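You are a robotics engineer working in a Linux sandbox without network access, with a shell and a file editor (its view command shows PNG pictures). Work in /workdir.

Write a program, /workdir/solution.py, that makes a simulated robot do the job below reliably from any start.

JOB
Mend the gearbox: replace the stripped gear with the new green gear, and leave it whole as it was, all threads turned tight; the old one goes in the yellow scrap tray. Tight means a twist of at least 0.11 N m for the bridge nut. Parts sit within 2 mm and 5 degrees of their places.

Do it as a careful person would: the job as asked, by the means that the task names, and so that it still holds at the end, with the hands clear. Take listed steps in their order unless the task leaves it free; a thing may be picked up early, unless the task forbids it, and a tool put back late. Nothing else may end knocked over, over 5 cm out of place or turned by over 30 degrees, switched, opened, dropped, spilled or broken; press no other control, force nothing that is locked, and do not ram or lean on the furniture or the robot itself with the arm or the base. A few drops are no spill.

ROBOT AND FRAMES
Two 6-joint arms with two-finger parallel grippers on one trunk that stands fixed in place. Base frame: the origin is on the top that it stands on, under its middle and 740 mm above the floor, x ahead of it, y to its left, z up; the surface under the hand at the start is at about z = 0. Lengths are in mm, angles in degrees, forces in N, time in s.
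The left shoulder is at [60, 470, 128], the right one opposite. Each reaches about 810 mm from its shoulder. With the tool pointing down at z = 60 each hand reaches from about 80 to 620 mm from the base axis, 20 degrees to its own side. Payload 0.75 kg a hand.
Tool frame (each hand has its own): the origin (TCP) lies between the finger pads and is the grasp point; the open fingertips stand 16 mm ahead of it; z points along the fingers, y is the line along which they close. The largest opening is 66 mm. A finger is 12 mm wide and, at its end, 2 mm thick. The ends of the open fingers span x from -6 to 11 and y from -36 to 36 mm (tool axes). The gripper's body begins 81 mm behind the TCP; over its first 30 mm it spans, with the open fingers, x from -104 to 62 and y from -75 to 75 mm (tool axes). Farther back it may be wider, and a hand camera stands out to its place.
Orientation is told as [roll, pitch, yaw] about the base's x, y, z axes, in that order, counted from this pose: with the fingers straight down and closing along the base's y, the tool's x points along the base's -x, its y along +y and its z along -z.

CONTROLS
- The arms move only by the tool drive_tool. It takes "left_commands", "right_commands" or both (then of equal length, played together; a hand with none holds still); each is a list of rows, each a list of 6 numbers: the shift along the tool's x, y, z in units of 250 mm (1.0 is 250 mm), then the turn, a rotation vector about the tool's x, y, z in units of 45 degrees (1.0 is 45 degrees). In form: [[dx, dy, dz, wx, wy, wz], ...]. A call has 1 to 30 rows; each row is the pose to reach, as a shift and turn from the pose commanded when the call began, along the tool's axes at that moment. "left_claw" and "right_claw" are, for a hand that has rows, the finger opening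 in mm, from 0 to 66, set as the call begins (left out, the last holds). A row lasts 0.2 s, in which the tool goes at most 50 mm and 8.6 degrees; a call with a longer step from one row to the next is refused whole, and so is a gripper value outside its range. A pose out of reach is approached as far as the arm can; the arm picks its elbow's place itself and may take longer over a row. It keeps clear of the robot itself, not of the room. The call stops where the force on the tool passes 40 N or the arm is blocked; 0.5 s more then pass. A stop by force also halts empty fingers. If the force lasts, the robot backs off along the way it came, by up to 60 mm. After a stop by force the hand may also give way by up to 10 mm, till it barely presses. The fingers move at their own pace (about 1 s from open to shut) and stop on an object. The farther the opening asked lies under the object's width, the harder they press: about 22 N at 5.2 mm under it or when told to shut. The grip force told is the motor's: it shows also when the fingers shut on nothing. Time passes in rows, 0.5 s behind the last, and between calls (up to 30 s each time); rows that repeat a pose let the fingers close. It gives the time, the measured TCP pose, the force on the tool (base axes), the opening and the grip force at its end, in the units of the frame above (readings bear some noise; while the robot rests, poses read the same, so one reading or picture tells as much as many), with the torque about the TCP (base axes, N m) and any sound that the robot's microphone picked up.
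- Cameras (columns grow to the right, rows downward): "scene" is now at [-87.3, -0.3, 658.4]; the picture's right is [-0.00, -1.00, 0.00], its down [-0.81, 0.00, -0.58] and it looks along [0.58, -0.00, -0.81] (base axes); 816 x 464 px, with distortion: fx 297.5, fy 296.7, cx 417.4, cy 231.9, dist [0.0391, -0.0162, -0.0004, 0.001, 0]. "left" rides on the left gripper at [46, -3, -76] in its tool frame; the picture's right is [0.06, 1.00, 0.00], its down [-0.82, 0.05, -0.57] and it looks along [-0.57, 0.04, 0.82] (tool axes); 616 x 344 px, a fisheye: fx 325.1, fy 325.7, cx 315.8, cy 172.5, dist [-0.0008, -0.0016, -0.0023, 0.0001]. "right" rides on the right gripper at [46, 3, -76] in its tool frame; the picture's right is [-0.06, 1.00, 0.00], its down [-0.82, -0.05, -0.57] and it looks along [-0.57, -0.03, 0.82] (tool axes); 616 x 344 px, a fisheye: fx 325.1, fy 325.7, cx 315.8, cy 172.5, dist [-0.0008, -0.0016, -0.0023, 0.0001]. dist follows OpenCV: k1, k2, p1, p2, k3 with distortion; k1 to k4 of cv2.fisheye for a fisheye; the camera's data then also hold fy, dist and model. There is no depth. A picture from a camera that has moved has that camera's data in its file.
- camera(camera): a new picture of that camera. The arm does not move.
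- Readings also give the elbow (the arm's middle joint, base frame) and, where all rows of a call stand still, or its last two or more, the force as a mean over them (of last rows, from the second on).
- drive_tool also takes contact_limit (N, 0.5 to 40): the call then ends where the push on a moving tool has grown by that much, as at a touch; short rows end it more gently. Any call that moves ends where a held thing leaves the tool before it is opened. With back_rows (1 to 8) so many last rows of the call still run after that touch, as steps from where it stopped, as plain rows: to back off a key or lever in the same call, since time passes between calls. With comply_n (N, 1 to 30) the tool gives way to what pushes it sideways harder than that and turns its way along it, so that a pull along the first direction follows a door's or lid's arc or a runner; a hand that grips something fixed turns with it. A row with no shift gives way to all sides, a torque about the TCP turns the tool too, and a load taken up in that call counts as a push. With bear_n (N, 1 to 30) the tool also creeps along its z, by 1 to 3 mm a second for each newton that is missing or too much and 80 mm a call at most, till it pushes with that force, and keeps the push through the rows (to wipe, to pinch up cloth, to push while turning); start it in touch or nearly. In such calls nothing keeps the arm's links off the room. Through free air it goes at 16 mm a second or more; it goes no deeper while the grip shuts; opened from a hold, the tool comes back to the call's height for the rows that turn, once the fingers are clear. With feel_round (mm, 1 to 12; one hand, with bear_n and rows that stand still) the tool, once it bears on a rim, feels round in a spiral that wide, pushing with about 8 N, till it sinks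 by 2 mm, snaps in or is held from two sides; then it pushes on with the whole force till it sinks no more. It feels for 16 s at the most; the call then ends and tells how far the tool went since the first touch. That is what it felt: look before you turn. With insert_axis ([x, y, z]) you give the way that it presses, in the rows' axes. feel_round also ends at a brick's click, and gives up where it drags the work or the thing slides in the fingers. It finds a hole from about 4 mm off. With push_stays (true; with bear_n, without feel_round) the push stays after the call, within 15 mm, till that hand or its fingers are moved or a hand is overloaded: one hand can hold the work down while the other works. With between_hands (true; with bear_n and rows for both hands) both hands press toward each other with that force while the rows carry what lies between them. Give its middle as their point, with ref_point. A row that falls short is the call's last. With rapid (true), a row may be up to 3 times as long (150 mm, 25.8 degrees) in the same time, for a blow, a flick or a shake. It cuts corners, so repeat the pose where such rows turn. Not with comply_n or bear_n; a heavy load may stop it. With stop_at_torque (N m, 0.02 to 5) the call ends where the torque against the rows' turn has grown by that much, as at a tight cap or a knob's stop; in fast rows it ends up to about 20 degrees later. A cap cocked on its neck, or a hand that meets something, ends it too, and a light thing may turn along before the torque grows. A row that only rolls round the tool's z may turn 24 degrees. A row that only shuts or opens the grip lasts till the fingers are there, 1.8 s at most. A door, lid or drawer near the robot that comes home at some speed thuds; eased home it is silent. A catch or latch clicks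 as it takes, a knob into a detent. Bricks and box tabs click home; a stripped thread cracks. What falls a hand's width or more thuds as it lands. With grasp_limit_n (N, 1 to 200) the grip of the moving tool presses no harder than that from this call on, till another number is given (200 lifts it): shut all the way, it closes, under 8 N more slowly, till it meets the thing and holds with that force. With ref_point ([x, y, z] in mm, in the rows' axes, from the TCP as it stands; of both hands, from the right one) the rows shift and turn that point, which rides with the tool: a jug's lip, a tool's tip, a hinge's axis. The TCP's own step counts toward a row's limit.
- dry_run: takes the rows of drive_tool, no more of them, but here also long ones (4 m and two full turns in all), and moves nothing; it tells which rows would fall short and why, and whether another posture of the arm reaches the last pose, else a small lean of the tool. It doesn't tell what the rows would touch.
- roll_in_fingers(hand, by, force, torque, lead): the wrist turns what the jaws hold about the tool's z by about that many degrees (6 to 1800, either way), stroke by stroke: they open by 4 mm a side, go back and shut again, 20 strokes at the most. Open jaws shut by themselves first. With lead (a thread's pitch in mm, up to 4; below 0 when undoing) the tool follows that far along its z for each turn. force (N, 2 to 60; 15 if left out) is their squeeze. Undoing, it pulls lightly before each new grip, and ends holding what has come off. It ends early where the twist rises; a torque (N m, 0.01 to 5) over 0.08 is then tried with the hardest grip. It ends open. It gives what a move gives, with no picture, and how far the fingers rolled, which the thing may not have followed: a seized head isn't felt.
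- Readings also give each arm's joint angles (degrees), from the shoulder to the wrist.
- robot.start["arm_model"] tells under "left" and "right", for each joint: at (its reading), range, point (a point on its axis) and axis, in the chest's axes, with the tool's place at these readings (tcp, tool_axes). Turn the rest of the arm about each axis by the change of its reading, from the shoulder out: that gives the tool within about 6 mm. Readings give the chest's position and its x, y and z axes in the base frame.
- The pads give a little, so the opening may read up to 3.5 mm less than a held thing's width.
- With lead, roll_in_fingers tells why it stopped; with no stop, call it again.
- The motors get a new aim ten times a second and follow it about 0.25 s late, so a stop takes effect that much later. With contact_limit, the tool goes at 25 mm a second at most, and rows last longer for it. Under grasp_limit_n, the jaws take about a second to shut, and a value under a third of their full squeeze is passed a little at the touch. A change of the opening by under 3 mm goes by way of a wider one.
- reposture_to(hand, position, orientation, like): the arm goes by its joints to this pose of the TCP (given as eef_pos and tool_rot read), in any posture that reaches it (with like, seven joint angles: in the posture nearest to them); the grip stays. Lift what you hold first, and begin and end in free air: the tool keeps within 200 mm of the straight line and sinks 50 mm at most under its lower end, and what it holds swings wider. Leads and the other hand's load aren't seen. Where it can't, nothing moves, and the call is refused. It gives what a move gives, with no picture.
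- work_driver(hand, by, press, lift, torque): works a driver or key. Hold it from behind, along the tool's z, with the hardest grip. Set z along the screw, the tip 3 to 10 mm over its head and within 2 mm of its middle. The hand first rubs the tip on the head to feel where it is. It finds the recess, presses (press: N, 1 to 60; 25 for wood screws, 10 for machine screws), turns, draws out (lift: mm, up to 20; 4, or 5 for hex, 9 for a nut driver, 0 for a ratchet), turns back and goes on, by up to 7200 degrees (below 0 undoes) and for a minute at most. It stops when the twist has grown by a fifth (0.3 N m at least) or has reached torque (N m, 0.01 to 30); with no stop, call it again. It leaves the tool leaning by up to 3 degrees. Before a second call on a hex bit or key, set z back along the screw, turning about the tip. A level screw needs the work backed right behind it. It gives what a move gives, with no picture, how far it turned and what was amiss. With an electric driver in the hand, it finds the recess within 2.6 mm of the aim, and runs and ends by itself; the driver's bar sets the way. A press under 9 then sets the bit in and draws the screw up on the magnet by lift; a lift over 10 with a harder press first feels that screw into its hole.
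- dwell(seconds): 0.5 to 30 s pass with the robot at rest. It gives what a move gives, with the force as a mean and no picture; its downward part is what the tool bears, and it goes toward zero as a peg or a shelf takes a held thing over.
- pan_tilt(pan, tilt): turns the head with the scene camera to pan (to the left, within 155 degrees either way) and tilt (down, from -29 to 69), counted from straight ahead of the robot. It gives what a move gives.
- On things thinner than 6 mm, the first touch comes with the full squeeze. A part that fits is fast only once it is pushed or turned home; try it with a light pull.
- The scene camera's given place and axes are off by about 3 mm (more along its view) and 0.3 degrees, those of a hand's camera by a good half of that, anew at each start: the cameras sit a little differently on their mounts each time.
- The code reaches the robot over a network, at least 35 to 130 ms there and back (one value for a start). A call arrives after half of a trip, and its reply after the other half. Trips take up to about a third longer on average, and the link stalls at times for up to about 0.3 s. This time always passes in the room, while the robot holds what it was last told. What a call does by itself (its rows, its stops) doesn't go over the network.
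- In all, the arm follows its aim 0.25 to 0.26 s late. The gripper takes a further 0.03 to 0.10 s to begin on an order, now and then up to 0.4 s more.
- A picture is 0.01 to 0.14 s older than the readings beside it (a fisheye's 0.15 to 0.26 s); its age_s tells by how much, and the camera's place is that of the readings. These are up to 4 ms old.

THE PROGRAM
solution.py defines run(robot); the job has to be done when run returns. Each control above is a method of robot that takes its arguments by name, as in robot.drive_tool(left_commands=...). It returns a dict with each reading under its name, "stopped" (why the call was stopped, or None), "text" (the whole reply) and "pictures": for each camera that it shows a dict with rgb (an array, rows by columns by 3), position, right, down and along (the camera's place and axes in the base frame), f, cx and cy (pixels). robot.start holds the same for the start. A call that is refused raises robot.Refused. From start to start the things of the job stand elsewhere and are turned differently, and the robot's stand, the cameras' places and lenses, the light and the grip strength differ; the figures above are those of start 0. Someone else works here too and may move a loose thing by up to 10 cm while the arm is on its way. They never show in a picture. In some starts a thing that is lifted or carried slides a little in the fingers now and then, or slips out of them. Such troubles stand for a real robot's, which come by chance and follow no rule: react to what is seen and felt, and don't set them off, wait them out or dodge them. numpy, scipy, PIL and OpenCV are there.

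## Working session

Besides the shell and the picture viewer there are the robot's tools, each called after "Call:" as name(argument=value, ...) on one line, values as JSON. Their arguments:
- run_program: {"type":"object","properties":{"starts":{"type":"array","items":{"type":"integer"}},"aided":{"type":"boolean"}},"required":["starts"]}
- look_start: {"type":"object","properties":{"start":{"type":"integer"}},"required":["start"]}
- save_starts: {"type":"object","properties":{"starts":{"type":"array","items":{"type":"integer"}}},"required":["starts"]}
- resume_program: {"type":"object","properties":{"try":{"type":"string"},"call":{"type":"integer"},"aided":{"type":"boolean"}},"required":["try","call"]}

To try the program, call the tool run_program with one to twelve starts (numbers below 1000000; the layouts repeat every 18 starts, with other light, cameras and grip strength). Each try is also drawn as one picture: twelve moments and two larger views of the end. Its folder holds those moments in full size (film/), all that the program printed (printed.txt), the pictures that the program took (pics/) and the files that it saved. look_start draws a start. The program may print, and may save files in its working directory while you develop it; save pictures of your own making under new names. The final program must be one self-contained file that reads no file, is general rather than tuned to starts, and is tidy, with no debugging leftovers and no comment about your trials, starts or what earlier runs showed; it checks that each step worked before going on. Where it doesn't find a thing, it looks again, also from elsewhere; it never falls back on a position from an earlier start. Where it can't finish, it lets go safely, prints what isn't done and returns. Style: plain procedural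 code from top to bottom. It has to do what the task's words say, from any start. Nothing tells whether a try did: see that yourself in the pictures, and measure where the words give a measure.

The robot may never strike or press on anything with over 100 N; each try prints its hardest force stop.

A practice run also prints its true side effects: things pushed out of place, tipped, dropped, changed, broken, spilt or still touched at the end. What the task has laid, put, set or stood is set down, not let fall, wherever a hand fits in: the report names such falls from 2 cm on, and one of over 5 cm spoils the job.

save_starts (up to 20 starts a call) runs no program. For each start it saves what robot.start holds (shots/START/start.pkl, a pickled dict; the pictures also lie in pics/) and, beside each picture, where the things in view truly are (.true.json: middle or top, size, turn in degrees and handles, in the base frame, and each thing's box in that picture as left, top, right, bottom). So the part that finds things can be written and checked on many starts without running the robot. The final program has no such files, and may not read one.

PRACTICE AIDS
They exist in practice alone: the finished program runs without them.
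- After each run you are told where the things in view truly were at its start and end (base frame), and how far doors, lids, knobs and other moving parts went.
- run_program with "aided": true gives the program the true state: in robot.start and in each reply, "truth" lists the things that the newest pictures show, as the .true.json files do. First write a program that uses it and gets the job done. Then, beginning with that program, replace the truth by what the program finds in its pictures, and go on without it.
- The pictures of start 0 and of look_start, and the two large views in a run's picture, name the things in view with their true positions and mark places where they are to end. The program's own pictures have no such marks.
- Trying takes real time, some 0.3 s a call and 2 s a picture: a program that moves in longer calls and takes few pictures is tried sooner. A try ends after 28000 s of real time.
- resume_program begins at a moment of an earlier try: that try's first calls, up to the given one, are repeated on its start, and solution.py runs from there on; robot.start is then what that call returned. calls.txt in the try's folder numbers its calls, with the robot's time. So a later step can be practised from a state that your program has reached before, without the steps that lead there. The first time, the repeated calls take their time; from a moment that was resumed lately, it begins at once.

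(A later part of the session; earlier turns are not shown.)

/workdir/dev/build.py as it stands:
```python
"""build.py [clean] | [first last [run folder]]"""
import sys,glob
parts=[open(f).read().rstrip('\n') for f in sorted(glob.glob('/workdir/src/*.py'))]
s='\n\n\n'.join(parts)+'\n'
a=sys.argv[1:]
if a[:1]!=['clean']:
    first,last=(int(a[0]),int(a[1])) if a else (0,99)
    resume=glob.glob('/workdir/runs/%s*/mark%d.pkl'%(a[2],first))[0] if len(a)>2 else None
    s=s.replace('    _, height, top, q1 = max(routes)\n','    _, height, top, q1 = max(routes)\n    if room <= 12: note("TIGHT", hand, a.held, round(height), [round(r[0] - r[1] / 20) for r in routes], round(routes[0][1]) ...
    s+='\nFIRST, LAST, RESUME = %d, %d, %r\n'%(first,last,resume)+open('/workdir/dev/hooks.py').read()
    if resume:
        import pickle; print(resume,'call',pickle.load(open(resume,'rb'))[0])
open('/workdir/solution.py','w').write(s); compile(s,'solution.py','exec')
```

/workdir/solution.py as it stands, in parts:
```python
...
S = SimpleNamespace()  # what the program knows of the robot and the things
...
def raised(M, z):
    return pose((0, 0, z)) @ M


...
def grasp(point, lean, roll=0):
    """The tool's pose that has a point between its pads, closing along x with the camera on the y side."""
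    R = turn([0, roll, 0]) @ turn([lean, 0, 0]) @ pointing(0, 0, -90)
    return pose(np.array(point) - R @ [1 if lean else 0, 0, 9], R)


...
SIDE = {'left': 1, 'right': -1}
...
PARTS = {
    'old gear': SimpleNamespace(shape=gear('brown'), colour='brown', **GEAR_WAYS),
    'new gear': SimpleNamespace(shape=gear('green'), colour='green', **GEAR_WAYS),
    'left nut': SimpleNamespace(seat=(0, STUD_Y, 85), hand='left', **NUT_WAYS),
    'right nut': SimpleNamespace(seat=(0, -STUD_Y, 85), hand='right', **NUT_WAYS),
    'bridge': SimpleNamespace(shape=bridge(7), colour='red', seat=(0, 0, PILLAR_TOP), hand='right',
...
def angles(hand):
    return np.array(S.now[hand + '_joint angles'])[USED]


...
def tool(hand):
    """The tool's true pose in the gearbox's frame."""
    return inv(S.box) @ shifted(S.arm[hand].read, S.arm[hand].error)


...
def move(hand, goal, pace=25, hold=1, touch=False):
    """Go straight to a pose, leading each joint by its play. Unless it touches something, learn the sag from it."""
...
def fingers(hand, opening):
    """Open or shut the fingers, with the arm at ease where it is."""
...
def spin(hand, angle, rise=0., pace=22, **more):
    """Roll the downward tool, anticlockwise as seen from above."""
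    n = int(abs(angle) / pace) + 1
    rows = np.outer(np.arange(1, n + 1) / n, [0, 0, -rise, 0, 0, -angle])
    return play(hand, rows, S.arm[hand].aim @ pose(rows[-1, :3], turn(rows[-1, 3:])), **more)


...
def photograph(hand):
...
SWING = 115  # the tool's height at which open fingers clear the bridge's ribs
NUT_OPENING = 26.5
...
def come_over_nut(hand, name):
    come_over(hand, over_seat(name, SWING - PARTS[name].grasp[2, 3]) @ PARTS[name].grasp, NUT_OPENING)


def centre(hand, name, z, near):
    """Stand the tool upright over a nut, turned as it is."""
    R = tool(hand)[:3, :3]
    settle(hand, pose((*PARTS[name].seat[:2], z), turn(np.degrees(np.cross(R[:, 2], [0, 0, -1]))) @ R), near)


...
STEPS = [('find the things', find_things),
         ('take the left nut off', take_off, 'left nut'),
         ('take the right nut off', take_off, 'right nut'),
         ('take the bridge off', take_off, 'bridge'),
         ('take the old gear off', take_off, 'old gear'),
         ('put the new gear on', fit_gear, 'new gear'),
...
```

```bash
cd /workdir && cat > dev/undo.py <<'E'

def undo_test(_):
    for name in ('left nut', 'right nut'):
        hand = PARTS[name].hand
        come_over_nut(hand, name)
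        centre(hand, name, SWING, 1.6)
        spin(hand, -100 - SIDE[hand] * angles(hand)[5])
        centre(hand, name, SWING, 1.5)
        centre(hand, name, 85 + PARTS[name].grasp[2, 3], 1.1)
        fingers(hand, 0)
        out = []
        for i in range(26):
            spin(hand, 1.5 if i < 20 else 8, pace=2 if i < 20 else 5)
            out.append('%.2f@%.0f' % (S.now[hand + '_moment'][2], angles(hand)[5]))
        print(name, *out)
        fingers(hand, NUT_OPENING)
        move(hand, raised(tool(hand), 22), 10)
        photograph(hand)
STEPS[9] = ('test', undo_test, 'x')
E
python3 dev/build.py 9 9 050_start212 && cat dev/undo.py >> solution.py
```

```text
/workdir/runs/050_start212/mark9.pkl call 540
```

Call:
resume_program(try="050_start212", call=540, aided=true)

```text
start 212: the program ran to its end; ended at 938 s after 119 calls; force stops 0; side effects: none; picture: runs/052_start212/film.png
truly, at the start (base frame, mm): blue gear middle [300.0, -63.0, 62.0], turned -90.0 degrees; green gear middle [390.0, -192.0, 30.0], turned -91.0 degrees; white gear middle [300.0, -132.0, 77.0], turned -90.0 degrees; bearing bridge middle [300.0, -90.0, 88.0], turned -90.0 degrees; bridge nut middle [300.0, 0.0, 91.0], turned -90.0 degrees; bridge nut middle [300.0, -180.0, 91.0], turned -90.0 degrees; output pulley middle [300.0, -132.0, 99.0], turned -90.0 degrees; stripped gear middle [300.0, -97.0, 66.0], turned -90.0 degrees; yellow scrap tray top [385.0, 125.0, 22.0], turned -90.0 degrees; yellow scrap tray middle [385.0, 125.0, 29.0], turned -90.0 degrees; motor pinion middle [300.0, -28.0, 59.0], turned to 0.0 degrees (shut 0.0, open 360.0); gearbox frame middle [300.0, -90.0, 56.0], turned -90.0 degrees; cream project board middle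 [315.0, -90.0, 16.0], turned -90.0 degrees; gearbox leaflet middle [588.0, -107.0, 133.0], turned -90.0 degrees
truly, at the end (base frame, mm): blue gear middle [299.0, -63.0, 62.0], turned -90.0 degrees; green gear middle [300.0, -97.0, 66.0], turned -120.0 degrees; white gear middle [299.0, -131.0, 77.0], turned -94.0 degrees; bearing bridge middle [300.0, -89.0, 88.0], turned -90.0 degrees; bridge nut middle [299.0, 0.0, 91.0], turned 116.0 degrees; bridge nut middle [299.0, -180.0, 91.0], turned 52.0 degrees; output pulley middle [299.0, -131.0, 99.0], turned -94.0 degrees; stripped gear middle [386.0, -11.0, 30.0], turned -61.0 degrees; yellow scrap tray top [385.0, 125.0, 22.0], turned -90.0 degrees; gearbox frame middle [299.0, -90.0, 56.0], turned -90.0 degrees; yellow scrap tray middle [385.0, 125.0, 29.0], turned -90.0 degrees; cream project board middle [315.0, -90.0, 16.0], turned -90.0 degrees; motor pinion middle [299.0, -28.0, 59.0], turned to -0.0 degrees (shut 0.0, open 360.0); gearbox leaflet middle [588.0, -107.0, 133.0], turned -90.0 degrees
truly, parts that move: motor pinion turns from 0 (shut) to 360 (open) degrees: 0 at the start, 0 to 0 on the way, -0 at the end
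left nut -0.22@-99 -0.22@-98 -0.24@-96 -0.24@-95 -0.22@-93 -0.19@-92 -0.21@-90 -0.21@-88 -0.14@-87 -0.22@-85 -0.13@-84 -0.13@-82 -0.13@-81 -0.17@-79 -0.18@-78 -0.08@-76 -0.14@-75 -0.13@-73 -0.11@-72 -0.07@-70 -0.11@-62 -0.09@-54 -0.08@-46 -0.07@-38 -0.06@-30 -0.09@-22
right nut -0.06@98 -0.07@97 -0.10@95 -0.11@94 -0.13@92 -0.19@91 -0.24@89 -0.23@88 -0.22@87 -0.25@85 -0.18@84 -0.19@82 -0.18@80 -0.16@79 -0.14@77 -0.15@76 -0.16@74 -0.13@73 -0.13@71 -0.12@70 -0.10@62 -0.08@54 -0.09@45 -0.08@38 -0.05@30 -0.09@22
time 938 calls 659
```

```bash
cd /workdir && python3 dev/build.py
```

```text
(no output)
```

Call:
run_program(starts=[226,227,228,229,230,231,232,233,234,235,236,237], aided=true)

```text
start 226: the program ran to its end; ended at 919 s after 665 calls; force stops 0; side effects: none; picture: runs/053_start226/film.png
truly, at the start (base frame, mm): blue gear middle [350.0, -13.0, 62.0], turned -90.0 degrees; green gear middle [333.0, -321.0, 30.0], turned 171.0 degrees; white gear middle [350.0, -81.0, 77.0], turned -90.0 degrees; bearing bridge middle [350.0, -40.0, 88.0], turned -90.0 degrees; bridge nut middle [350.0, 50.0, 91.0], turned -90.0 degrees; bridge nut middle [350.0, -130.0, 91.0], turned -90.0 degrees; output pulley middle [350.0, -81.0, 99.0], turned -90.0 degrees; stripped gear middle [350.0, -47.0, 66.0], turned -90.0 degrees; yellow scrap tray top [435.0, 175.0, 22.0], turned -90.0 degrees; motor pinion middle [350.0, 22.0, 59.0], turned to 0.0 degrees (shut 0.0, open 360.0); gearbox frame middle [350.0, -40.0, 56.0], turned -90.0 degrees; cream project board middle [365.0, -40.0, 16.0], turned -90.0 degrees; yellow scrap tray middle [435.0, 175.0, 29.0], turned -90.0 degrees; gearbox leaflet middle [635.0, -40.0, 133.0], turned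 -90.0 degrees
truly, at the end (base frame, mm): blue gear middle [350.0, -12.0, 62.0], turned -90.0 degrees; green gear middle [350.0, -47.0, 66.0], turned 165.0 degrees; white gear middle [350.0, -81.0, 77.0], turned -90.0 degrees; bearing bridge middle [350.0, -39.0, 88.0], turned -90.0 degrees; bridge nut middle [350.0, 50.0, 91.0], turned 40.0 degrees; bridge nut middle [349.0, -129.0, 91.0], turned -74.0 degrees; output pulley middle [350.0, -81.0, 99.0], turned -90.0 degrees; stripped gear middle [434.0, 172.0, 34.0], turned -136.0 degrees; yellow scrap tray top [435.0, 175.0, 22.0], turned -90.0 degrees; yellow scrap tray middle [435.0, 175.0, 29.0], turned -90.0 degrees; motor pinion middle [350.0, 22.0, 59.0], turned to -0.0 degrees (shut 0.0, open 360.0); gearbox frame middle [350.0, -40.0, 56.0], turned -90.0 degrees; cream project board middle [365.0, -40.0, 16.0], turned -90.0 degrees
truly, parts that move: motor pinion turns from 0 (shut) to 360 (open) degrees: 0 at the start, 0 to 0 on the way, -0 at the end
time 919 calls 665

start 227: the program ran to its end; ended at 940 s after 666 calls; force stops 0; side effects: none; picture: runs/053_start227/film.png
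truly, at the start (base frame, mm): blue gear middle [300.0, -63.0, 62.0], turned -90.0 degrees; green gear middle [359.0, -295.0, 30.0], turned 25.0 degrees; white gear middle [300.0, -132.0, 77.0], turned -90.0 degrees; bearing bridge middle [300.0, -90.0, 88.0], turned -90.0 degrees; bridge nut middle [300.0, 0.0, 91.0], turned -90.0 degrees; bridge nut middle [300.0, -180.0, 91.0], turned -90.0 degrees; output pulley middle [300.0, -132.0, 99.0], turned -90.0 degrees; stripped gear middle [300.0, -97.0, 66.0], turned -90.0 degrees; yellow scrap tray top [385.0, 125.0, 22.0], turned -90.0 degrees; gearbox frame middle [300.0, -90.0, 56.0], turned -90.0 degrees; motor pinion middle [300.0, -28.0, 59.0], turned to 0.0 degrees (shut 0.0, open 360.0); cream project board middle [315.0, -90.0, 16.0], turned -90.0 degrees; yellow scrap tray middle [385.0, 125.0, 29.0], turned -90.0 degrees; gearbox leaflet middle [585.0, -90.0, 133.0], turned -90.0 degrees
truly, at the end (base frame, mm): blue gear middle [300.0, -63.0, 62.0], turned -91.0 degrees; green gear middle [300.0, -97.0, 66.0], turned 104.0 degrees; white gear middle [300.0, -132.0, 77.0], turned 53.0 degrees; bearing bridge middle [300.0, -90.0, 88.0], turned -91.0 degrees; bridge nut middle [300.0, 0.0, 91.0], turned 40.0 degrees; bridge nut middle [299.0, -180.0, 91.0], turned 38.0 degrees; output pulley middle [300.0, -132.0, 99.0], turned 53.0 degrees; stripped gear middle [384.0, 124.0, 34.0], turned -165.0 degrees; yellow scrap tray top [385.0, 125.0, 22.0], turned -90.0 degrees; gearbox frame middle [300.0, -90.0, 56.0], turned -90.0 degrees; yellow scrap tray middle [385.0, 125.0, 29.0], turned -90.0 degrees; cream project board middle [315.0, -90.0, 16.0], turned -90.0 degrees; motor pinion middle [300.0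, -28.0, 59.0], turned to -0.0 degrees (shut 0.0, open 360.0); gearbox leaflet middle [585.0, -90.0, 133.0], turned -90.0 degrees
truly, parts that move: motor pinion turns from 0 (shut) to 360 (open) degrees: 0 at the start, 0 to 0 on the way, -0 at the end
time 940 calls 666

start 228: the program ran to its end; ended at 975 s after 706 calls; force stops 0; side effects: none; picture: runs/053_start228/film.png
truly, at the start (base frame, mm): blue gear middle [350.0, 37.0, 62.0], turned -90.0 degrees; green gear middle [250.0, 108.0, 30.0], turned -26.0 degrees; white gear middle [350.0, -31.0, 77.0], turned -90.0 degrees; bearing bridge middle [350.0, 10.0, 88.0], turned -90.0 degrees; bridge nut middle [350.0, 100.0, 91.0], turned -90.0 degrees; bridge nut middle [350.0, -80.0, 91.0], turned -90.0 degrees; output pulley middle [350.0, -31.0, 99.0], turned -90.0 degrees; stripped gear middle [350.0, 3.0, 66.0], turned -90.0 degrees; yellow scrap tray top [435.0, 225.0, 22.0], turned -90.0 degrees; motor pinion middle [350.0, 72.0, 59.0], turned to -0.0 degrees (shut 0.0, open 360.0); gearbox frame middle [350.0, 10.0, 56.0], turned -90.0 degrees; yellow scrap tray middle [435.0, 225.0, 29.0], turned -90.0 degrees; cream project board middle [365.0, 10.0, 16.0], turned -90.0 degrees; gearbox leaflet middle [635.0, 10.0, 133.0], turned -90.0 degrees
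truly, at the end (base frame, mm): blue gear middle [350.0, 37.0, 62.0], turned -90.0 degrees; green gear middle [350.0, 3.0, 66.0], turned 15.0 degrees; white gear middle [350.0, -32.0, 77.0], turned -76.0 degrees; bearing bridge middle [350.0, 10.0, 88.0], turned -90.0 degrees; bridge nut middle [350.0, 100.0, 91.0], turned 40.0 degrees; bridge nut middle [349.0, -80.0, 91.0], turned 41.0 degrees; output pulley middle [350.0, -32.0, 99.0], turned -76.0 degrees; stripped gear middle [435.0, 228.0, 34.0], turned -135.0 degrees; yellow scrap tray top [435.0, 225.0, 22.0], turned -90.0 degrees; yellow scrap tray middle [435.0, 225.0, 29.0], turned -90.0 degrees; motor pinion middle [350.0, 72.0, 59.0], turned to -0.0 degrees (shut 0.0, open 360.0); gearbox frame middle [350.0, 10.0, 56.0], turned -90.0 degrees; cream project board middle [365.0, 10.0, 16.0], turned -90.0 degrees; yellow duster middle [134.0, -721.0, 23.0], its own corners [[194.0, -819.0, 13.0], [105.0, -807.0, 20.0], [12.0, -637.0, 21.0], [243.0, -643.0, 29.0]], 37% lying open
truly, parts that move: motor pinion turns from 0 (shut) to 360 (open) degrees: -0 at the start, -0 to -0 on the way, -0 at the end
Setback: the bridge does not go on
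time 975 calls 706

start 229: the program ran to its end; ended at 888 s after 661 calls; force stops 0; side effects: none; picture: runs/053_start229/film.png
truly, at the start (base frame, mm): blue gear middle [250.0, 37.0, 62.0], turned -90.0 degrees; green gear middle [162.0, -163.0, 30.0], turned -29.0 degrees; white gear middle [250.0, -32.0, 77.0], turned -90.0 degrees; bearing bridge middle [250.0, 10.0, 88.0], turned -90.0 degrees; bridge nut middle [250.0, 100.0, 91.0], turned -90.0 degrees; bridge nut middle [250.0, -80.0, 91.0], turned -90.0 degrees; output pulley middle [250.0, -32.0, 99.0], turned -90.0 degrees; stripped gear middle [250.0, 3.0, 66.0], turned -90.0 degrees; yellow scrap tray top [244.0, 198.0, 22.0], turned -158.0 degrees; gearbox frame middle [250.0, 10.0, 56.0], turned -90.0 degrees; yellow scrap tray middle [244.0, 198.0, 29.0], turned -158.0 degrees; motor pinion middle [250.0, 72.0, 59.0], turned to 0.0 degrees (shut 0.0, open 360.0); cream project board middle [265.0, 10.0, 16.0], turned -90.0 degrees; gearbox leaflet middle [537.0, 26.0, 133.0], turned -89.0 degrees
truly, at the end (base frame, mm): blue gear middle [250.0, 37.0, 62.0], turned -92.0 degrees; green gear middle [250.0, 3.0, 66.0], turned -41.0 degrees; white gear middle [250.0, -32.0, 77.0], turned -83.0 degrees; bearing bridge middle [250.0, 10.0, 88.0], turned -90.0 degrees; bridge nut middle [250.0, 100.0, 91.0], turned 42.0 degrees; bridge nut middle [250.0, -80.0, 91.0], turned 57.0 degrees; output pulley middle [250.0, -32.0, 99.0], turned -82.0 degrees; stripped gear middle [241.0, 196.0, 34.0], turned -135.0 degrees; yellow scrap tray top [244.0, 198.0, 22.0], turned -158.0 degrees; yellow scrap tray middle [244.0, 198.0, 29.0], turned -158.0 degrees; motor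 pinion middle [250.0, 71.0, 59.0], turned to 0.0 degrees (shut 0.0, open 360.0); gearbox frame middle [250.0, 10.0, 56.0], turned -90.0 degrees; cream project board middle [265.0, 10.0, 16.0], turned -90.0 degrees; gearbox leaflet middle [537.0, 26.0, 133.0], turned -89.0 degrees
truly, parts that move: motor pinion turns from 0 (shut) to 360 (open) degrees: 0 at the start, 0 to 0 on the way, 0 at the end
time 888 calls 661

start 230: the program ran to its end; ended at 902 s after 658 calls; force stops 0; side effects: none; picture: runs/053_start230/film.png
truly, at the start (base frame, mm): blue gear middle [300.0, -63.0, 62.0], turned -90.0 degrees; green gear middle [390.0, -192.0, 30.0], turned -91.0 degrees; white gear middle [300.0, -131.0, 77.0], turned -90.0 degrees; bearing bridge middle [300.0, -90.0, 88.0], turned -90.0 degrees; bridge nut middle [300.0, 0.0, 91.0], turned -90.0 degrees; bridge nut middle [300.0, -180.0, 91.0], turned -90.0 degrees; output pulley middle [300.0, -131.0, 99.0], turned -90.0 degrees; stripped gear middle [300.0, -97.0, 66.0], turned -90.0 degrees; yellow scrap tray top [385.0, 125.0, 22.0], turned -90.0 degrees; gearbox frame middle [300.0, -90.0, 56.0], turned -90.0 degrees; yellow scrap tray middle [385.0, 125.0, 29.0], turned -90.0 degrees; motor pinion middle [300.0, -28.0, 59.0], turned to 0.0 degrees (shut 0.0, open 360.0); cream project board middle [315.0, -90.0, 16.0], turned -90.0 degrees; gearbox leaflet middle [588.0, -107.0, 133.0], turned -90.0 degrees
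truly, at the end (base frame, mm): blue gear middle [300.0, -63.0, 62.0], turned -90.0 degrees; green gear middle [300.0, -97.0, 66.0], turned -120.0 degrees; white gear middle [300.0, -132.0, 77.0], turned -79.0 degrees; bearing bridge middle [300.0, -90.0, 88.0], turned -90.0 degrees; bridge nut middle [300.0, 0.0, 91.0], turned 43.0 degrees; bridge nut middle [300.0, -180.0, 91.0], turned 27.0 degrees; output pulley middle [300.0, -132.0, 99.0], turned -79.0 degrees; stripped gear middle [388.0, 121.0, 34.0], turned -16.0 degrees; yellow scrap tray top [389.0, 125.0, 22.0], turned -90.0 degrees; gearbox frame middle [300.0, -90.0, 56.0], turned -90.0 degrees; yellow scrap tray middle [389.0, 125.0, 29.0], turned -90.0 degrees; cream project board middle [315.0, -90.0, 16.0], turned -90.0 degrees; motor pinion middle [300.0, -29.0, 59.0], turned to 0.0 degrees (shut 0.0, open 360.0); gearbox leaflet middle [588.0, -107.0, 133.0], turned -90.0 degrees
truly, parts that move: motor pinion turns from 0 (shut) to 360 (open) degrees: 0 at the start, 0 to 0 on the way, 0 at the end
time 902 calls 658

start 231: the program ran to its end; ended at 1032 s after 741 calls; force stops 0; side effects: none; picture: runs/053_start231/film.png
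truly, at the start (base frame, mm): blue gear middle [350.0, -13.0, 62.0], turned -90.0 degrees; green gear middle [436.0, 34.0, 30.0], turned -169.0 degrees; white gear middle [350.0, -81.0, 77.0], turned -90.0 degrees; bearing bridge middle [350.0, -40.0, 88.0], turned -90.0 degrees; bridge nut middle [350.0, 50.0, 91.0], turned -90.0 degrees; bridge nut middle [350.0, -130.0, 91.0], turned -90.0 degrees; output pulley middle [350.0, -81.0, 99.0], turned -90.0 degrees; stripped gear middle [350.0, -47.0, 66.0], turned -90.0 degrees; yellow scrap tray top [393.0, 137.0, 22.0], turned -86.0 degrees; gearbox frame middle [350.0, -40.0, 56.0], turned -90.0 degrees; motor pinion middle [350.0, 22.0, 59.0], turned to -0.0 degrees (shut 0.0, open 360.0); yellow scrap tray middle [393.0, 137.0, 29.0], turned -86.0 degrees; cream project board middle [365.0, -40.0, 16.0], turned -90.0 degrees; gearbox leaflet middle [640.0, -53.0, 133.0], turned -89.0 degrees
truly, at the end (base frame, mm): blue gear middle [350.0, -13.0, 62.0], turned -91.0 degrees; green gear middle [350.0, -47.0, 66.0], turned -76.0 degrees; white gear middle [350.0, -82.0, 77.0], turned -36.0 degrees; bearing bridge middle [350.0, -40.0, 88.0], turned -90.0 degrees; bridge nut middle [350.0, 50.0, 91.0], turned 37.0 degrees; bridge nut middle [350.0, -130.0, 91.0], turned 34.0 degrees; output pulley middle [350.0, -82.0, 99.0], turned -36.0 degrees; stripped gear middle [391.0, 137.0, 34.0], turned 180.0 degrees; yellow scrap tray top [393.0, 137.0, 22.0], turned -86.0 degrees; yellow scrap tray middle [393.0, 137.0, 29.0], turned -86.0 degrees; motor pinion middle [350.0, 21.0, 59.0], turned to 0.0 degrees (shut 0.0, open 360.0); gearbox frame middle [350.0, -40.0, 56.0], turned -90.0 degrees; cream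 project board middle [365.0, -40.0, 16.0], turned -90.0 degrees
truly, parts that move: motor pinion turns from 0 (shut) to 360 (open) degrees: -0 at the start, -0 to -0 on the way, 0 at the end
Setback: the old gear slipped out of the fingers
time 1032 calls 741

start 232: the program ran to its end; ended at 1019 s after 772 calls; force stops 0; side effects: none; picture: runs/053_start232/film.png
truly, at the start (base frame, mm): blue gear middle [350.0, -63.0, 62.0], turned -90.0 degrees; green gear middle [268.0, -284.0, 30.0], turned -64.0 degrees; white gear middle [350.0, -131.0, 77.0], turned -90.0 degrees; bearing bridge middle [350.0, -90.0, 88.0], turned -90.0 degrees; bridge nut middle [350.0, 0.0, 91.0], turned -90.0 degrees; bridge nut middle [350.0, -180.0, 91.0], turned -90.0 degrees; output pulley middle [350.0, -131.0, 99.0], turned -90.0 degrees; stripped gear middle [350.0, -97.0, 66.0], turned -90.0 degrees; yellow scrap tray top [370.0, 94.0, 22.0], turned -77.0 degrees; motor pinion middle [350.0, -28.0, 59.0], turned to 0.0 degrees (shut 0.0, open 360.0); yellow scrap tray middle [370.0, 94.0, 29.0], turned -77.0 degrees; gearbox frame middle [350.0, -90.0, 56.0], turned -90.0 degrees; cream project board middle [365.0, -90.0, 16.0], turned -90.0 degrees; gearbox leaflet middle [640.0, -73.0, 133.0], turned -90.0 degrees
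truly, at the end (base frame, mm): blue gear middle [350.0, -62.0, 62.0], turned -90.0 degrees; green gear middle [350.0, -97.0, 66.0], turned 0.0 degrees; white gear middle [350.0, -131.0, 77.0], turned -82.0 degrees; bearing bridge middle [350.0, -89.0, 88.0], turned -90.0 degrees; bridge nut middle [350.0, 0.0, 91.0], turned -102.0 degrees; bridge nut middle [349.0, -180.0, 91.0], turned 38.0 degrees; output pulley middle [350.0, -131.0, 99.0], turned -82.0 degrees; stripped gear middle [370.0, 92.0, 34.0], turned -134.0 degrees; yellow scrap tray top [370.0, 94.0, 22.0], turned -77.0 degrees; gearbox frame middle [350.0, -90.0, 56.0], turned -90.0 degrees; yellow scrap tray middle [370.0, 94.0, 29.0], turned -77.0 degrees; cream project board middle [365.0, -90.0, 16.0], turned -90.0 degrees; motor pinion middle [350.0, -28.0, 59.0], turned to -0.0 degrees (shut 0.0, open 360.0)
truly, parts that move: motor pinion turns from 0 (shut) to 360 (open) degrees: 0 at the start, 0 to 0 on the way, -0 at the end
time 1019 calls 772

start 233: the program ran to its end; ended at 996 s after 686 calls; force stops 0; side effects: none; picture: runs/053_start233/film.png
truly, at the start (base frame, mm): blue gear middle [350.0, -63.0, 62.0], turned -90.0 degrees; green gear middle [333.0, -327.0, 30.0], turned -94.0 degrees; white gear middle [350.0, -132.0, 77.0], turned -90.0 degrees; bearing bridge middle [350.0, -90.0, 88.0], turned -90.0 degrees; bridge nut middle [350.0, 0.0, 91.0], turned -90.0 degrees; bridge nut middle [350.0, -180.0, 91.0], turned -90.0 degrees; output pulley middle [350.0, -132.0, 99.0], turned -90.0 degrees; stripped gear middle [350.0, -97.0, 66.0], turned -90.0 degrees; yellow scrap tray top [435.0, 125.0, 22.0], turned -90.0 degrees; motor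 pinion middle [350.0, -28.0, 59.0], turned to 0.0 degrees (shut 0.0, open 360.0); gearbox frame middle [350.0, -90.0, 56.0], turned -90.0 degrees; cream project board middle [365.0, -90.0, 16.0], turned -90.0 degrees; yellow scrap tray middle [435.0, 125.0, 29.0], turned -90.0 degrees; gearbox leaflet middle [635.0, -90.0, 133.0], turned -90.0 degrees
truly, at the end (base frame, mm): blue gear middle [350.0, -63.0, 62.0], turned -90.0 degrees; green gear middle [350.0, -97.0, 66.0], turned -90.0 degrees; white gear middle [350.0, -131.0, 77.0], turned -78.0 degrees; bearing bridge middle [350.0, -89.0, 88.0], turned -90.0 degrees; bridge nut middle [350.0, 0.0, 91.0], turned 153.0 degrees; bridge nut middle [349.0, -180.0, 91.0], turned 83.0 degrees; output pulley middle [350.0, -131.0, 99.0], turned -78.0 degrees; stripped gear middle [437.0, 124.0, 34.0], turned -121.0 degrees; yellow scrap tray top [435.0, 125.0, 22.0], turned -90.0 degrees; gearbox frame middle [350.0, -90.0, 56.0], turned -90.0 degrees; yellow scrap tray middle [435.0, 125.0, 29.0], turned -90.0 degrees; cream project board middle [365.0, -90.0, 16.0], turned -90.0 degrees; motor pinion middle [350.0, -28.0, 59.0], turned to 0.0 degrees (shut 0.0, open 360.0)
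truly, parts that move: motor pinion turns from 0 (shut) to 360 (open) degrees: 0 at the start, 0 to 0 on the way, 0 at the end
time 996 calls 686

start 234: the program ran to its end; ended at 974 s after 682 calls; force stops 0; side effects: none; picture: runs/053_start234/film.png
truly, at the start (base frame, mm): blue gear middle [250.0, -13.0, 62.0], turned -90.0 degrees; green gear middle [286.0, -258.0, 30.0], turned 105.0 degrees; white gear middle [250.0, -82.0, 77.0], turned -90.0 degrees; bearing bridge middle [250.0, -40.0, 88.0], turned -90.0 degrees; bridge nut middle [250.0, 50.0, 91.0], turned -90.0 degrees; bridge nut middle [250.0, -130.0, 91.0], turned -90.0 degrees; output pulley middle [250.0, -82.0, 99.0], turned -90.0 degrees; stripped gear middle [250.0, -47.0, 66.0], turned -90.0 degrees; yellow scrap tray top [335.0, 175.0, 22.0], turned -90.0 degrees; gearbox frame middle [250.0, -40.0, 56.0], turned -90.0 degrees; motor pinion middle [250.0, 22.0, 59.0], turned to 0.0 degrees (shut 0.0, open 360.0); yellow scrap tray middle [335.0, 175.0, 29.0], turned -90.0 degrees; cream project board middle [265.0, -40.0, 16.0], turned -90.0 degrees; gearbox leaflet middle [542.0, -32.0, 133.0], turned -89.0 degrees
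truly, at the end (base frame, mm): blue gear middle [250.0, -13.0, 62.0], turned -90.0 degrees; green gear middle [250.0, -47.0, 66.0], turned 107.0 degrees; white gear middle [250.0, -82.0, 77.0], turned -85.0 degrees; bearing bridge middle [250.0, -40.0, 88.0], turned -90.0 degrees; bridge nut middle [250.0, 50.0, 91.0], turned 55.0 degrees; bridge nut middle [250.0, -130.0, 91.0], turned -50.0 degrees; output pulley middle [250.0, -82.0, 99.0], turned -85.0 degrees; stripped gear middle [332.0, 173.0, 34.0], turned -136.0 degrees; yellow scrap tray top [335.0, 175.0, 22.0], turned -90.0 degrees; yellow scrap tray middle [335.0, 175.0, 29.0], turned -90.0 degrees; gearbox frame middle [250.0, -40.0, 56.0], turned -90.0 degrees; motor pinion middle [250.0, 21.0, 59.0], turned to -0.0 degrees (shut 0.0, open 360.0); cream project board middle [265.0, -40.0, 16.0], turned -90.0 degrees; gearbox leaflet middle [542.0, -32.0, 133.0], turned -89.0 degrees
truly, parts that move: motor pinion turns from 0 (shut) to 360 (open) degrees: 0 at the start, 0 to 0 on the way, -0 at the end
Setback: the fingers did not get hold of the right nut
time 974 calls 682

start 235: the program ran to its end; ended at 1070 s after 737 calls; force stops 0; side effects: none; picture: runs/053_start235/film.png
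truly, at the start (base frame, mm): blue gear middle [350.0, -13.0, 62.0], turned -90.0 degrees; green gear middle [336.0, -252.0, 30.0], turned -56.0 degrees; white gear middle [350.0, -81.0, 77.0], turned -90.0 degrees; bearing bridge middle [350.0, -40.0, 88.0], turned -90.0 degrees; bridge nut middle [350.0, 50.0, 91.0], turned -90.0 degrees; bridge nut middle [350.0, -130.0, 91.0], turned -90.0 degrees; output pulley middle [350.0, -81.0, 99.0], turned -90.0 degrees; stripped gear middle [350.0, -47.0, 66.0], turned -90.0 degrees; yellow scrap tray top [435.0, 175.0, 22.0], turned -90.0 degrees; motor pinion middle [350.0, 22.0, 59.0], turned to 0.0 degrees (shut 0.0, open 360.0); gearbox frame middle [350.0, -40.0, 56.0], turned -90.0 degrees; cream project board middle [365.0, -40.0, 16.0], turned -90.0 degrees; yellow scrap tray middle [435.0, 175.0, 29.0], turned -90.0 degrees; gearbox leaflet middle [635.0, -40.0, 133.0], turned -90.0 degrees
truly, at the end (base frame, mm): blue gear middle [349.0, -17.0, 66.0], turned -90.0 degrees; green gear middle [349.0, -51.0, 71.0], turned -59.0 degrees; white gear middle [349.0, -85.0, 84.0], turned -89.0 degrees; bearing bridge middle [349.0, -42.0, 93.0], turned -90.0 degrees; bridge nut middle [350.0, 47.0, 91.0], turned -23.0 degrees; bridge nut middle [349.0, -132.0, 100.0], turned 20.0 degrees; output pulley middle [349.0, -83.0, 106.0], turned -89.0 degrees; stripped gear middle [434.0, 177.0, 34.0], turned -135.0 degrees; yellow scrap tray top [435.0, 175.0, 22.0], turned -90.0 degrees; yellow scrap tray middle [435.0, 175.0, 29.0], turned -90.0 degrees; gearbox frame middle [349.0, -44.0, 61.0], turned -90.0 degrees; motor pinion middle [350.0, 17.0, 61.0], turned to -0.0 degrees (shut 0.0, open 360.0); cream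 project board middle [365.0, -41.0, 16.0], turned -90.0 degrees
truly, parts that move: motor pinion turns from 0 (shut) to 360 (open) degrees: 0 at the start, 0 to 0 on the way, -0 at the end
Setback: the old gear slipped out of the fingers
Setback: the right nut does not go on
time 1070 calls 737

start 236: the program ran to its end; ended at 886 s after 617 calls; force stops 0; side effects: none; picture: runs/053_start236/film.png
truly, at the start (base frame, mm): blue gear middle [350.0, -13.0, 62.0], turned -90.0 degrees; green gear middle [374.0, -196.0, 30.0], turned -151.0 degrees; white gear middle [350.0, -82.0, 77.0], turned -90.0 degrees; bearing bridge middle [350.0, -40.0, 88.0], turned -90.0 degrees; bridge nut middle [350.0, 50.0, 91.0], turned -90.0 degrees; bridge nut middle [350.0, -130.0, 91.0], turned -90.0 degrees; output pulley middle [350.0, -82.0, 99.0], turned -90.0 degrees; stripped gear middle [350.0, -47.0, 66.0], turned -90.0 degrees; yellow scrap tray top [435.0, 175.0, 22.0], turned -90.0 degrees; gearbox frame middle [350.0, -40.0, 56.0], turned -90.0 degrees; motor pinion middle [350.0, 22.0, 59.0], turned to 0.0 degrees (shut 0.0, open 360.0); cream project board middle [365.0, -40.0, 16.0], turned -90.0 degrees; yellow scrap tray middle [435.0, 175.0, 29.0], turned -90.0 degrees; gearbox leaflet middle [641.0, -52.0, 133.0], turned -90.0 degrees
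truly, at the end (base frame, mm): blue gear middle [350.0, -12.0, 62.0], turned -90.0 degrees; green gear middle [350.0, -47.0, 66.0], turned -135.0 degrees; white gear middle [349.0, -81.0, 77.0], turned -88.0 degrees; bearing bridge middle [350.0, -39.0, 88.0], turned -90.0 degrees; bridge nut middle [350.0, 50.0, 91.0], turned 46.0 degrees; bridge nut middle [349.0, -130.0, 91.0], turned 47.0 degrees; output pulley middle [349.0, -81.0, 99.0], turned -88.0 degrees; stripped gear middle [436.0, 174.0, 34.0], turned -105.0 degrees; yellow scrap tray top [435.0, 175.0, 22.0], turned -90.0 degrees; yellow scrap tray middle [435.0, 175.0, 29.0], turned -90.0 degrees; motor pinion middle [350.0, 22.0, 59.0], turned to -0.0 degrees (shut 0.0, open 360.0); gearbox frame middle [350.0, -40.0, 56.0], turned -90.0 degrees; cream project board middle [365.0, -40.0, 16.0], turned -90.0 degrees
truly, parts that move: motor pinion turns from 0 (shut) to 360 (open) degrees: 0 at the start, 0 to 0 on the way, -0 at the end
time 886 calls 617

start 237: the program ran to its end; ended at 976 s after 683 calls; force stops 0; side effects: none; picture: runs/053_start237/film.png
truly, at the start (base frame, mm): blue gear middle [300.0, -63.0, 62.0], turned -90.0 degrees; green gear middle [230.0, -338.0, 30.0], turned 14.0 degrees; white gear middle [300.0, -131.0, 77.0], turned -90.0 degrees; bearing bridge middle [300.0, -90.0, 88.0], turned -90.0 degrees; bridge nut middle [300.0, 0.0, 91.0], turned -90.0 degrees; bridge nut middle [300.0, -180.0, 91.0], turned -90.0 degrees; output pulley middle [300.0, -131.0, 99.0], turned -90.0 degrees; stripped gear middle [300.0, -97.0, 66.0], turned -90.0 degrees; yellow scrap tray top [385.0, 125.0, 22.0], turned -90.0 degrees; yellow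 scrap tray middle [385.0, 125.0, 29.0], turned -90.0 degrees; motor pinion middle [300.0, -28.0, 59.0], turned to 0.0 degrees (shut 0.0, open 360.0); gearbox frame middle [300.0, -90.0, 56.0], turned -90.0 degrees; cream project board middle [315.0, -90.0, 16.0], turned -90.0 degrees; gearbox leaflet middle [585.0, -90.0, 133.0], turned -90.0 degrees
truly, at the end (base frame, mm): blue gear middle [300.0, -62.0, 62.0], turned -90.0 degrees; green gear middle [300.0, -97.0, 66.0], turned 15.0 degrees; white gear middle [300.0, -131.0, 77.0], turned -76.0 degrees; bearing bridge middle [300.0, -89.0, 88.0], turned -90.0 degrees; bridge nut middle [300.0, 0.0, 91.0], turned 35.0 degrees; bridge nut middle [300.0, -180.0, 91.0], turned 43.0 degrees; output pulley middle [300.0, -131.0, 99.0], turned -76.0 degrees; stripped gear middle [387.0, 123.0, 34.0], turned -164.0 degrees; yellow scrap tray top [385.0, 125.0, 22.0], turned -90.0 degrees; yellow scrap tray middle [385.0, 125.0, 29.0], turned -90.0 degrees; gearbox frame middle [300.0, -90.0, 56.0], turned -90.0 degrees; cream project board middle [315.0, -90.0, 16.0], turned -90.0 degrees; motor pinion middle [300.0, -28.0, 59.0], turned to -0.0 degrees (shut 0.0, open 360.0); gearbox leaflet middle [585.0, -90.0, 133.0], turned -90.0 degrees
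truly, parts that move: motor pinion turns from 0 (shut) to 360 (open) degrees: 0 at the start, 0 to 0 on the way, -0 at the end
Setback: something is in the way of the left hand
time 976 calls 683
```

```bash
cd /workdir && d=runs/053_start235; grep -nE "STEP|SETBACK|REPLY|gearbox frame" $d/trace.txt | sed -E 's/TRUE.*(gearbox frame[^;]*).*/\1/' | cut -c1-200 | head -70
```

```text
2:   1    1s  STEP 0 find_things
7:   4    8s  STEP 1 take_off left nut
13:   7   13s      gearbox frame [0, 0, 56] y-90 t0
105: 114  181s  STEP 2 take_off right nut
198: 229  359s  STEP 3 take_off bridge
227: 253  396s  STEP 4 take_off old gear
241: 267  415s  SETBACK the old gear slipped out of the fingers
242: 267  415s  STEP 4 take_off old gear
245: 270  417s   gearbox frame [-3, -4, 61] y-92 t3
276: 294  445s  STEP 5 fit_gear new gear
313: 326  486s   gearbox frame [-1, -2, 61] y-90 t3
317: 327  488s  STEP 6 fit_bridge bridge
342: 356  516s   gearbox frame [-1, -3, 61] y-90 t3
359: 366  530s   gearbox frame [0, -2, 61] y-90 t3
373: 377  544s  STEP 7 screw_on right nut
393: 405  576s   gearbox frame [0, -3, 61] y-90 t3
450: 459  651s  SETBACK the right nut does not go on
451: 459  651s  STEP 7 screw_on right nut
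454: 463  655s   gearbox frame [1, -5, 61] y-90 t3
493: 497  692s   gearbox frame [1, -6, 61] y-90 t3
548: 573  813s   REPLY ['stopped in row 11 (right hand): the torque grew by the amount asked; the commanded pose is now the measured one']
556: 581  826s  STEP 8 screw_on left nut
563: 590  840s   gearbox frame [0, -6, 61] y-90 t3
604: 628  886s   gearbox frame [0, -5, 61] y-90 t3
659: 693  997s   REPLY ['stopped in row 20 (left hand): the torque grew by the amount asked; the commanded pose is now the measured one']
665: 699 1009s  STEP 9 scrap old gear
673: 707 1026s   gearbox frame [-1, -4, 61] y-90 t3
```

```bash
cd /workdir && d=runs/053_start235; sed -n 227,275p $d/trace.txt | cut -c1-230; echo; d=runs/053_start231; grep -n -B14 -A12 "SETBACK" $d/trace.txt | cut -c1-230
```

```text
 253  396s  STEP 4 take_off old gear
 253  396s  > take_on_seat right old gear
 253  396s   > come_over right 66.0
 253  396s    > approach right 66.0
 256  400s     travel right 66.0 -> [  0.4  -9.5 105.6] tilt[ -0.3 -14.9] yaw -89.9 F[3.8 5.4 0.3] Mz 0.02 w 66.0
 257  400s      sight right -> True 0.81/120 err [-5.5  2.7  4.1  1.7  1.1  2.3]
 257  400s     watch right -> 
 259  402s    settle right 1.5 -> [-0.9 -9.8 91. ] tilt[ -0.1 -15.3] yaw -89.9 F[-0.9 -0.7  0.3] Mz -0.03 w 66.0
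 260  402s     sight right -> True 0.83/174 err [-5.5  2.6  4.   1.7  1.   2.1]
 260  402s    watch right -> 
 262  404s    settle right 1.0 -> [ -0.4 -10.1  88.2] tilt[  0. -15.] yaw -89.8 F[-1.9 -0.7  0.2] Mz -0.03 w 66.0
 264  407s    settle right 0.9 -> [  0.5 -10.8  75. ] tilt[ -0.1 -15.3] yaw -90.1 F[-0.5 -1.2  0.6] Mz -0.01 w 66.0
 265  409s    fingers right 0.0 -> [ -0.6 -10.1  75.1] tilt[  0.  -15.4] yaw -89.8 F[0.4 2.  0.3] Mz -0.05 w 49.6
 265  409s   take right old gear -> [ -0.6 -10.1  75.1] tilt[  0.  -15.4] yaw -89.8 F[0.4 2.  0.3] Mz -0.05 w 49.6 held [ 0.  -7.1 54. ][0. 0. 0.]
 267  415s  SETBACK the old gear slipped out of the fingers
 267  415s  STEP 4 take_off old gear
 267  415s  > look_on_seat right old gear
 269  417s   travel right 66.0 -> [  1.4  -9.8 111.1] tilt[  0.  -14.9] yaw -90.1 F[1.6 0.5 1.8] Mz 0.04 w 66.0
 270  417s   TRUE blue gear [-3, 24, 66] y-92 t3; white gear [90, -82, 42] y-89 t11; bearing bridge [89, -38, 44] y-90 t11; output pulley [90, -78, 63] y-89 t11; stripped gear [-4, -10, 72] y-93 t3; gearbox frame [-3, -4, 61] y-92
 270  417s   locate right old gear 10.0 -> True 0.67/129 [ -4.  -10.2  57.7][-0.5  0.  -3.5]
 270  417s   locate right old gear 10.0 -> True 0.67/129 0.65/127 [-4.  -9.8 59.1][-0.3  0.  -3.4]
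 270  417s  > take_on_seat right old gear
 270  417s   > come_over right 66.0
 270  417s    > approach right 66.0
 272  419s     travel right 66.0 -> [  0.5 -10.7 106.8] tilt[  0.  -14.9] yaw -90.2 F[4.1 5.5 0. ] Mz 0.00 w 66.0
 273  419s      sight right -> True 0.18/36 0.85/129 0.85/128 0.82/146 err [-2.5  4.4 -1.4  4.5  0.6  4.1]
 273  419s     watch right -> 
 275  422s    settle right 1.5 -> [ -0.3 -10.2  94.1] tilt[  0.2 -14.9] yaw -89.7 F[-3.7 -4.8 -0.5] Mz 0.03 w 66.0
 276  422s     sight right -> True 0.82/120 err [-3.   4.6 -1.8  4.5  0.7  4.2]
 276  422s    watch right -> 
 277  423s    settle right 1.0 -> [  0.4 -10.9  94. ] tilt[  0.3 -14.8] yaw -90.1 F[ 0.5  1.4 -1.6] Mz 0.08 w 66.0
 279  426s    settle right 0.9 -> [  0.8 -10.3  79.4] tilt[ -0.1 -15.2] yaw -90.0 F[-0.1  1.7  1.9] Mz 0.06 w 66.0
 280  427s    fingers right 0.0 -> [ -0.3 -10.2  79.4] tilt[  0.  -15.1] yaw -90.0 F[ 1.   1.3 -0.6] Mz -0.01 w 49.6
 280  427s   take right old gear -> [ -0.3 -10.2  79.4] tilt[  0.  -15.1] yaw -90.0 F[ 1.   1.3 -0.6] Mz -0.01 w 49.6 held [ 0.  -7.1 59.1][0. 0. 0.]
 282  431s   TRUE blue gear [-2, 23, 66] y-91 t3; stripped gear [-4, -11, 108] y-94 t3
 282  431s   inspect right -> 0.68/106 0.69/106 0.68/106 0.70/107 off [-0.1  0.6  4.7  1.2 -0.   1.7]
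 282  431s   sight right -> True 0.74/63 err [-3.2  4.  -1.6  4.4  0.7  4.2]
 282  431s  watch right -> held [-0.7 -7.9 90.7][-1.5 -0.1 -1.8]
 282  431s  > set_down right
 285  435s   travel right -> [-85.4  37.2  75.4] tilt[ -0.1 -16.4] yaw -88.2 F[0.  2.6 1.7] Mz -0.01 w 49.6 held [-85.2  40.4  50.3][ 0.2 -0.6 -0.1]
 286  435s   TRUE stripped gear [-87, 38, 65] y-91 t1
 286  435s   inspect right -> 0.70/157 0.72/160 0.71/160 0.70/157 off [-0.   0.7  4.9  1.  -0.1  1.7]
 289  439s   settle right 1.5 -> [-88.4  37.7  55.4] tilt[  0.  -15.9] yaw -87.9 F[ 2.5  6.1 -0.8] Mz 0.07 w 49.6 held [-88.3  40.7  30.1][-0.1 -0.4  0.3]
 290  441s   touch [-87.5  36.1  41.7] tilt[  0.2 -16. ] yaw -88.3 F[0.2 1.4 1.6] Mz -0.03 w 49.6 held [-87.5  39.1  16.4][ 0.  -0.1  0. ]
 291  442s    fingers right 62.6 -> [-87.4  36.   41.4] tilt[  0.2 -16. ] yaw -88.3 F[0.  1.4 0.6] Mz -0.01 w 62.6
 291  442s   let_go right 62.6 -> [-87.4  36.   41.4] tilt[  0.2 -16. ] yaw -88.3 F[0.  1.4 0.6] Mz -0.01 w 62.6
 293  444s   TRUE stripped gear [-89, 37, 30] y-91 t0
 293  444s   locate right old gear 35.0 -> True 0.71/166 [-86.1  41.   15.7][ 0.  -0.1  0.2]
 294  445s  MARK 5 call 294

254- 282  416s  > take_on_seat right old gear
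255- 282  416s   > come_over right 66.0
256- 282  416s    > approach right 66.0
257- 285  420s     travel right 66.0 -> [ -1.5 -10.5 104.1] tilt[ -0.4 -14.9] yaw -89.9 F[ 2.5  4.6 -0.2] Mz -0.04 w 65.5
258- 286  420s      sight right -> True 0.71/67 err [2.5 2.5 1.5 0.3 2.3 1.8]
259- 286  420s     watch right -> 
260- 288  422s    settle right 1.5 -> [  0.6 -10.2  92.3] tilt[ -0.2 -15.1] yaw -90.1 F[-0.4 -0.1  1. ] Mz -0.03 w 65.5
261- 289  422s     sight right -> True 0.81/123 err [2.7 2.7 1.3 0.2 2.3 1.7]
262- 289  422s    watch right -> 
263- 290  423s    settle right 1.0 -> [  0.  -10.1  89.2] tilt[  0.2 -14.9] yaw -90.3 F[-1.2  0.   1.4] Mz -0.02 w 65.5
264- 292  425s    settle right 0.9 -> [  0.6 -10.2  74.5] tilt[ -0.2 -15. ] yaw -90.1 F[ 2.7  5.  -1.5] Mz 0.01 w 65.5
265- 293  427s    fingers right 0.0 -> [  0.4 -10.1  74.5] tilt[ -0.1 -15. ] yaw -90.1 F[1.4 1.5 0.6] Mz -0.01 w 49.8
266- 293  427s   take right old gear -> [  0.4 -10.1  74.5] tilt[ -0.1 -15. ] yaw -90.1 F[1.4 1.5 0.6] Mz -0.01 w 49.8 held [ 0.  -7.1 54. ][0. 0. 0.]
267- 294  427s  REPLY ['stopped in row 16 (right hand): the held thing left the tool; the commanded pose is now the measured one']
268: 296  434s  SETBACK the old gear slipped out of the fingers
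269- 296  434s  STEP 4 take_off old gear
270- 296  434s  > look_on_seat right old gear
271- 298  436s   travel right 66.0 -> [ -0.9 -12.2 108.9] tilt[  0.3 -14.9] yaw -90.0 F[0.5 0.2 1.7] Mz -0.03 w 66.0
272- 299  436s   TRUE blue gear [-1, 27, 62] y-91 t0; white gear [87, -83, 42] y-90 t11; output pulley [87, -80, 63] y-90 t11; stripped gear [-1, -7, 66] y-117 t0
273- 299  436s   locate right old gear 10.0 -> True 0.84/156 [-0.1 -6.8 53.7][-0.2  0.2  2.9]
274- 299  436s  > take_on_seat right old gear
275- 299  436s   > come_over right 66.0
276- 299  436s    > approach right 66.0
277- 299  436s     > steady left
278- 300  437s      fingers left 54.0 -> [-4.7 85.3 74.1] tilt[-0.1 51.3] yaw -90.4 F[-0.9  0.1  0.1] Mz 0.03 w 53.8
279- 301  439s      touch [-5.7 85.8 94.4] tilt[ 0.  51.3] yaw -90.5 F[-0.2  0.4 -3.3] Mz 0.02 w 53.8
280- 304  442s     travel left 42.0 -> [ -0.2 115.1 134.6] tilt[ 0.2 50. ] yaw -90.3 F[ 3.7 -4.  -0.9] Mz 0.09 w 41.8
```

```bash
cd /workdir && cat dev/mv.py dev/pick.py; python3 dev/mv.py 053_start235 262 268
```

```text
"""mv.py run from to : the moves"""
import sys,glob,pickle
exec(open('/workdir/src/a_base.py').read())
np.set_printoptions(precision=1, suppress=True, linewidth=220)
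d=glob.glob('/workdir/runs/%s*'%sys.argv[1])[0]
M,A=pickle.load(open(d+'/moves.pkl','rb'))
for m in M:
    if int(sys.argv[2])<=m['call']<=int(sys.argv[3]):
        print(m['call'],m['hand'][0],'way',gap(m['r0'],m['goal'])[:3],'miss',gap(m['goal'],m['r1']),'sag',m['sag'][:3],'F',np.array(m['F']),'q',m['q1'][:3], 'T' if m['touch'] else '')
"""pick.py run:call ... [-c cols -s scale -w width]"""
import sys,argparse
sys.path.insert(0,'/workdir/dev')
from show import *
a=argparse.ArgumentParser(); a.add_argument('what',nargs='+'); a.add_argument('-c',type=int,default=3); a.add_argument('-s',type=float,default=1.5); a.add_argument('-w',type=int,default=340); a=a.parse_args()
ims=[]
for w in a.what:
    run,n=w.split(':'); n=int(n); d,T=load(run); ts=[t for t in T if t['call']==n]; c=pic(d,ts[0]); last={}
    for t in ts: last[(len(t['shape']),t['shape'][0].colour)]=t
    m=overlay(c,[(t['shape'],t['result'][0],t['others']) for t in last.values()],a.s)
    k=max(0,int((m.shape[1]-a.w*a.s)/2)); m=np.ascontiguousarray(m[:,k:m.shape[1]-k]); cv2.putText(m,w[4:]+' '+' '.join('%.2f/%d'%t['result'][1:] for t in last.values()),(4,14),0,.5,(0,255,255)); ims.append(m)
sheet(ims,min(a.c,len(ims)))
262 r way [1.1 1.1 0.3] miss [-0.4  0.3 -0.2 -0.  -0.   0.2] sag [ 1.  -0.7  2. ] F [-1.9 -0.7  0.2] q [52.6 25.9 82.2] 
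263 r way [  0.4  -0.3 -13.8] miss [ 0.6 -1.   1.6  0.1 -0.1 -0.1] sag [ 1.2 -0.8  2.1] F [1.3 2.4 1.9] q [52.5 26.5 83.7] 
264 r way [-0.6  1.  -1.6] miss [ 0.5 -0.4  0.6  0.3 -0.1 -0.1] sag [ 1.  -0.4  1.6] F [-0.5 -1.2  0.6] q [52.5 26.7 83.7] 
```

```bash
cd /workdir && d=runs/053_start235; ls $d $d/film | head -40; sed -n 262,272p $d/calls.txt | cut -c1-420; grep -h -A1 "take right old gear" runs/05[03]*/trace.txt runs/04[48]*/trace.txt | grep -v "^--" | cut -c1-150 | grep -c take
```

```text
runs/053_start235:
calls.txt
film
film.png
mark0.pkl
mark1.pkl
mark2.pkl
mark3.pkl
mark4.pkl
mark5.pkl
mark6.pkl
mark7.pkl
mark8.pkl
mark9.pkl
moves.pkl
pics
printed.txt
solution.py
trace.txt
tracks.pkl

runs/053_start235/film:
00_0s.png
01_33s.png
02_71s.png
03_115s.png
04_166s.png
05_239s.png
06_371s.png
07_512s.png
08_667s.png
09_782s.png
10_914s.png
11_1070s.png
262 404.5 s drive_tool
263 406.0 s drive_tool
264 407.1 s drive_tool
265 408.7 s drive_tool
266 412.6 s drive_tool
267 414.6 s drive_tool
268 415.7 s drive_tool
269 416.8 s drive_tool
270 416.9 s camera
271 418.3 s drive_tool
272 419.4 s drive_tool
49
```

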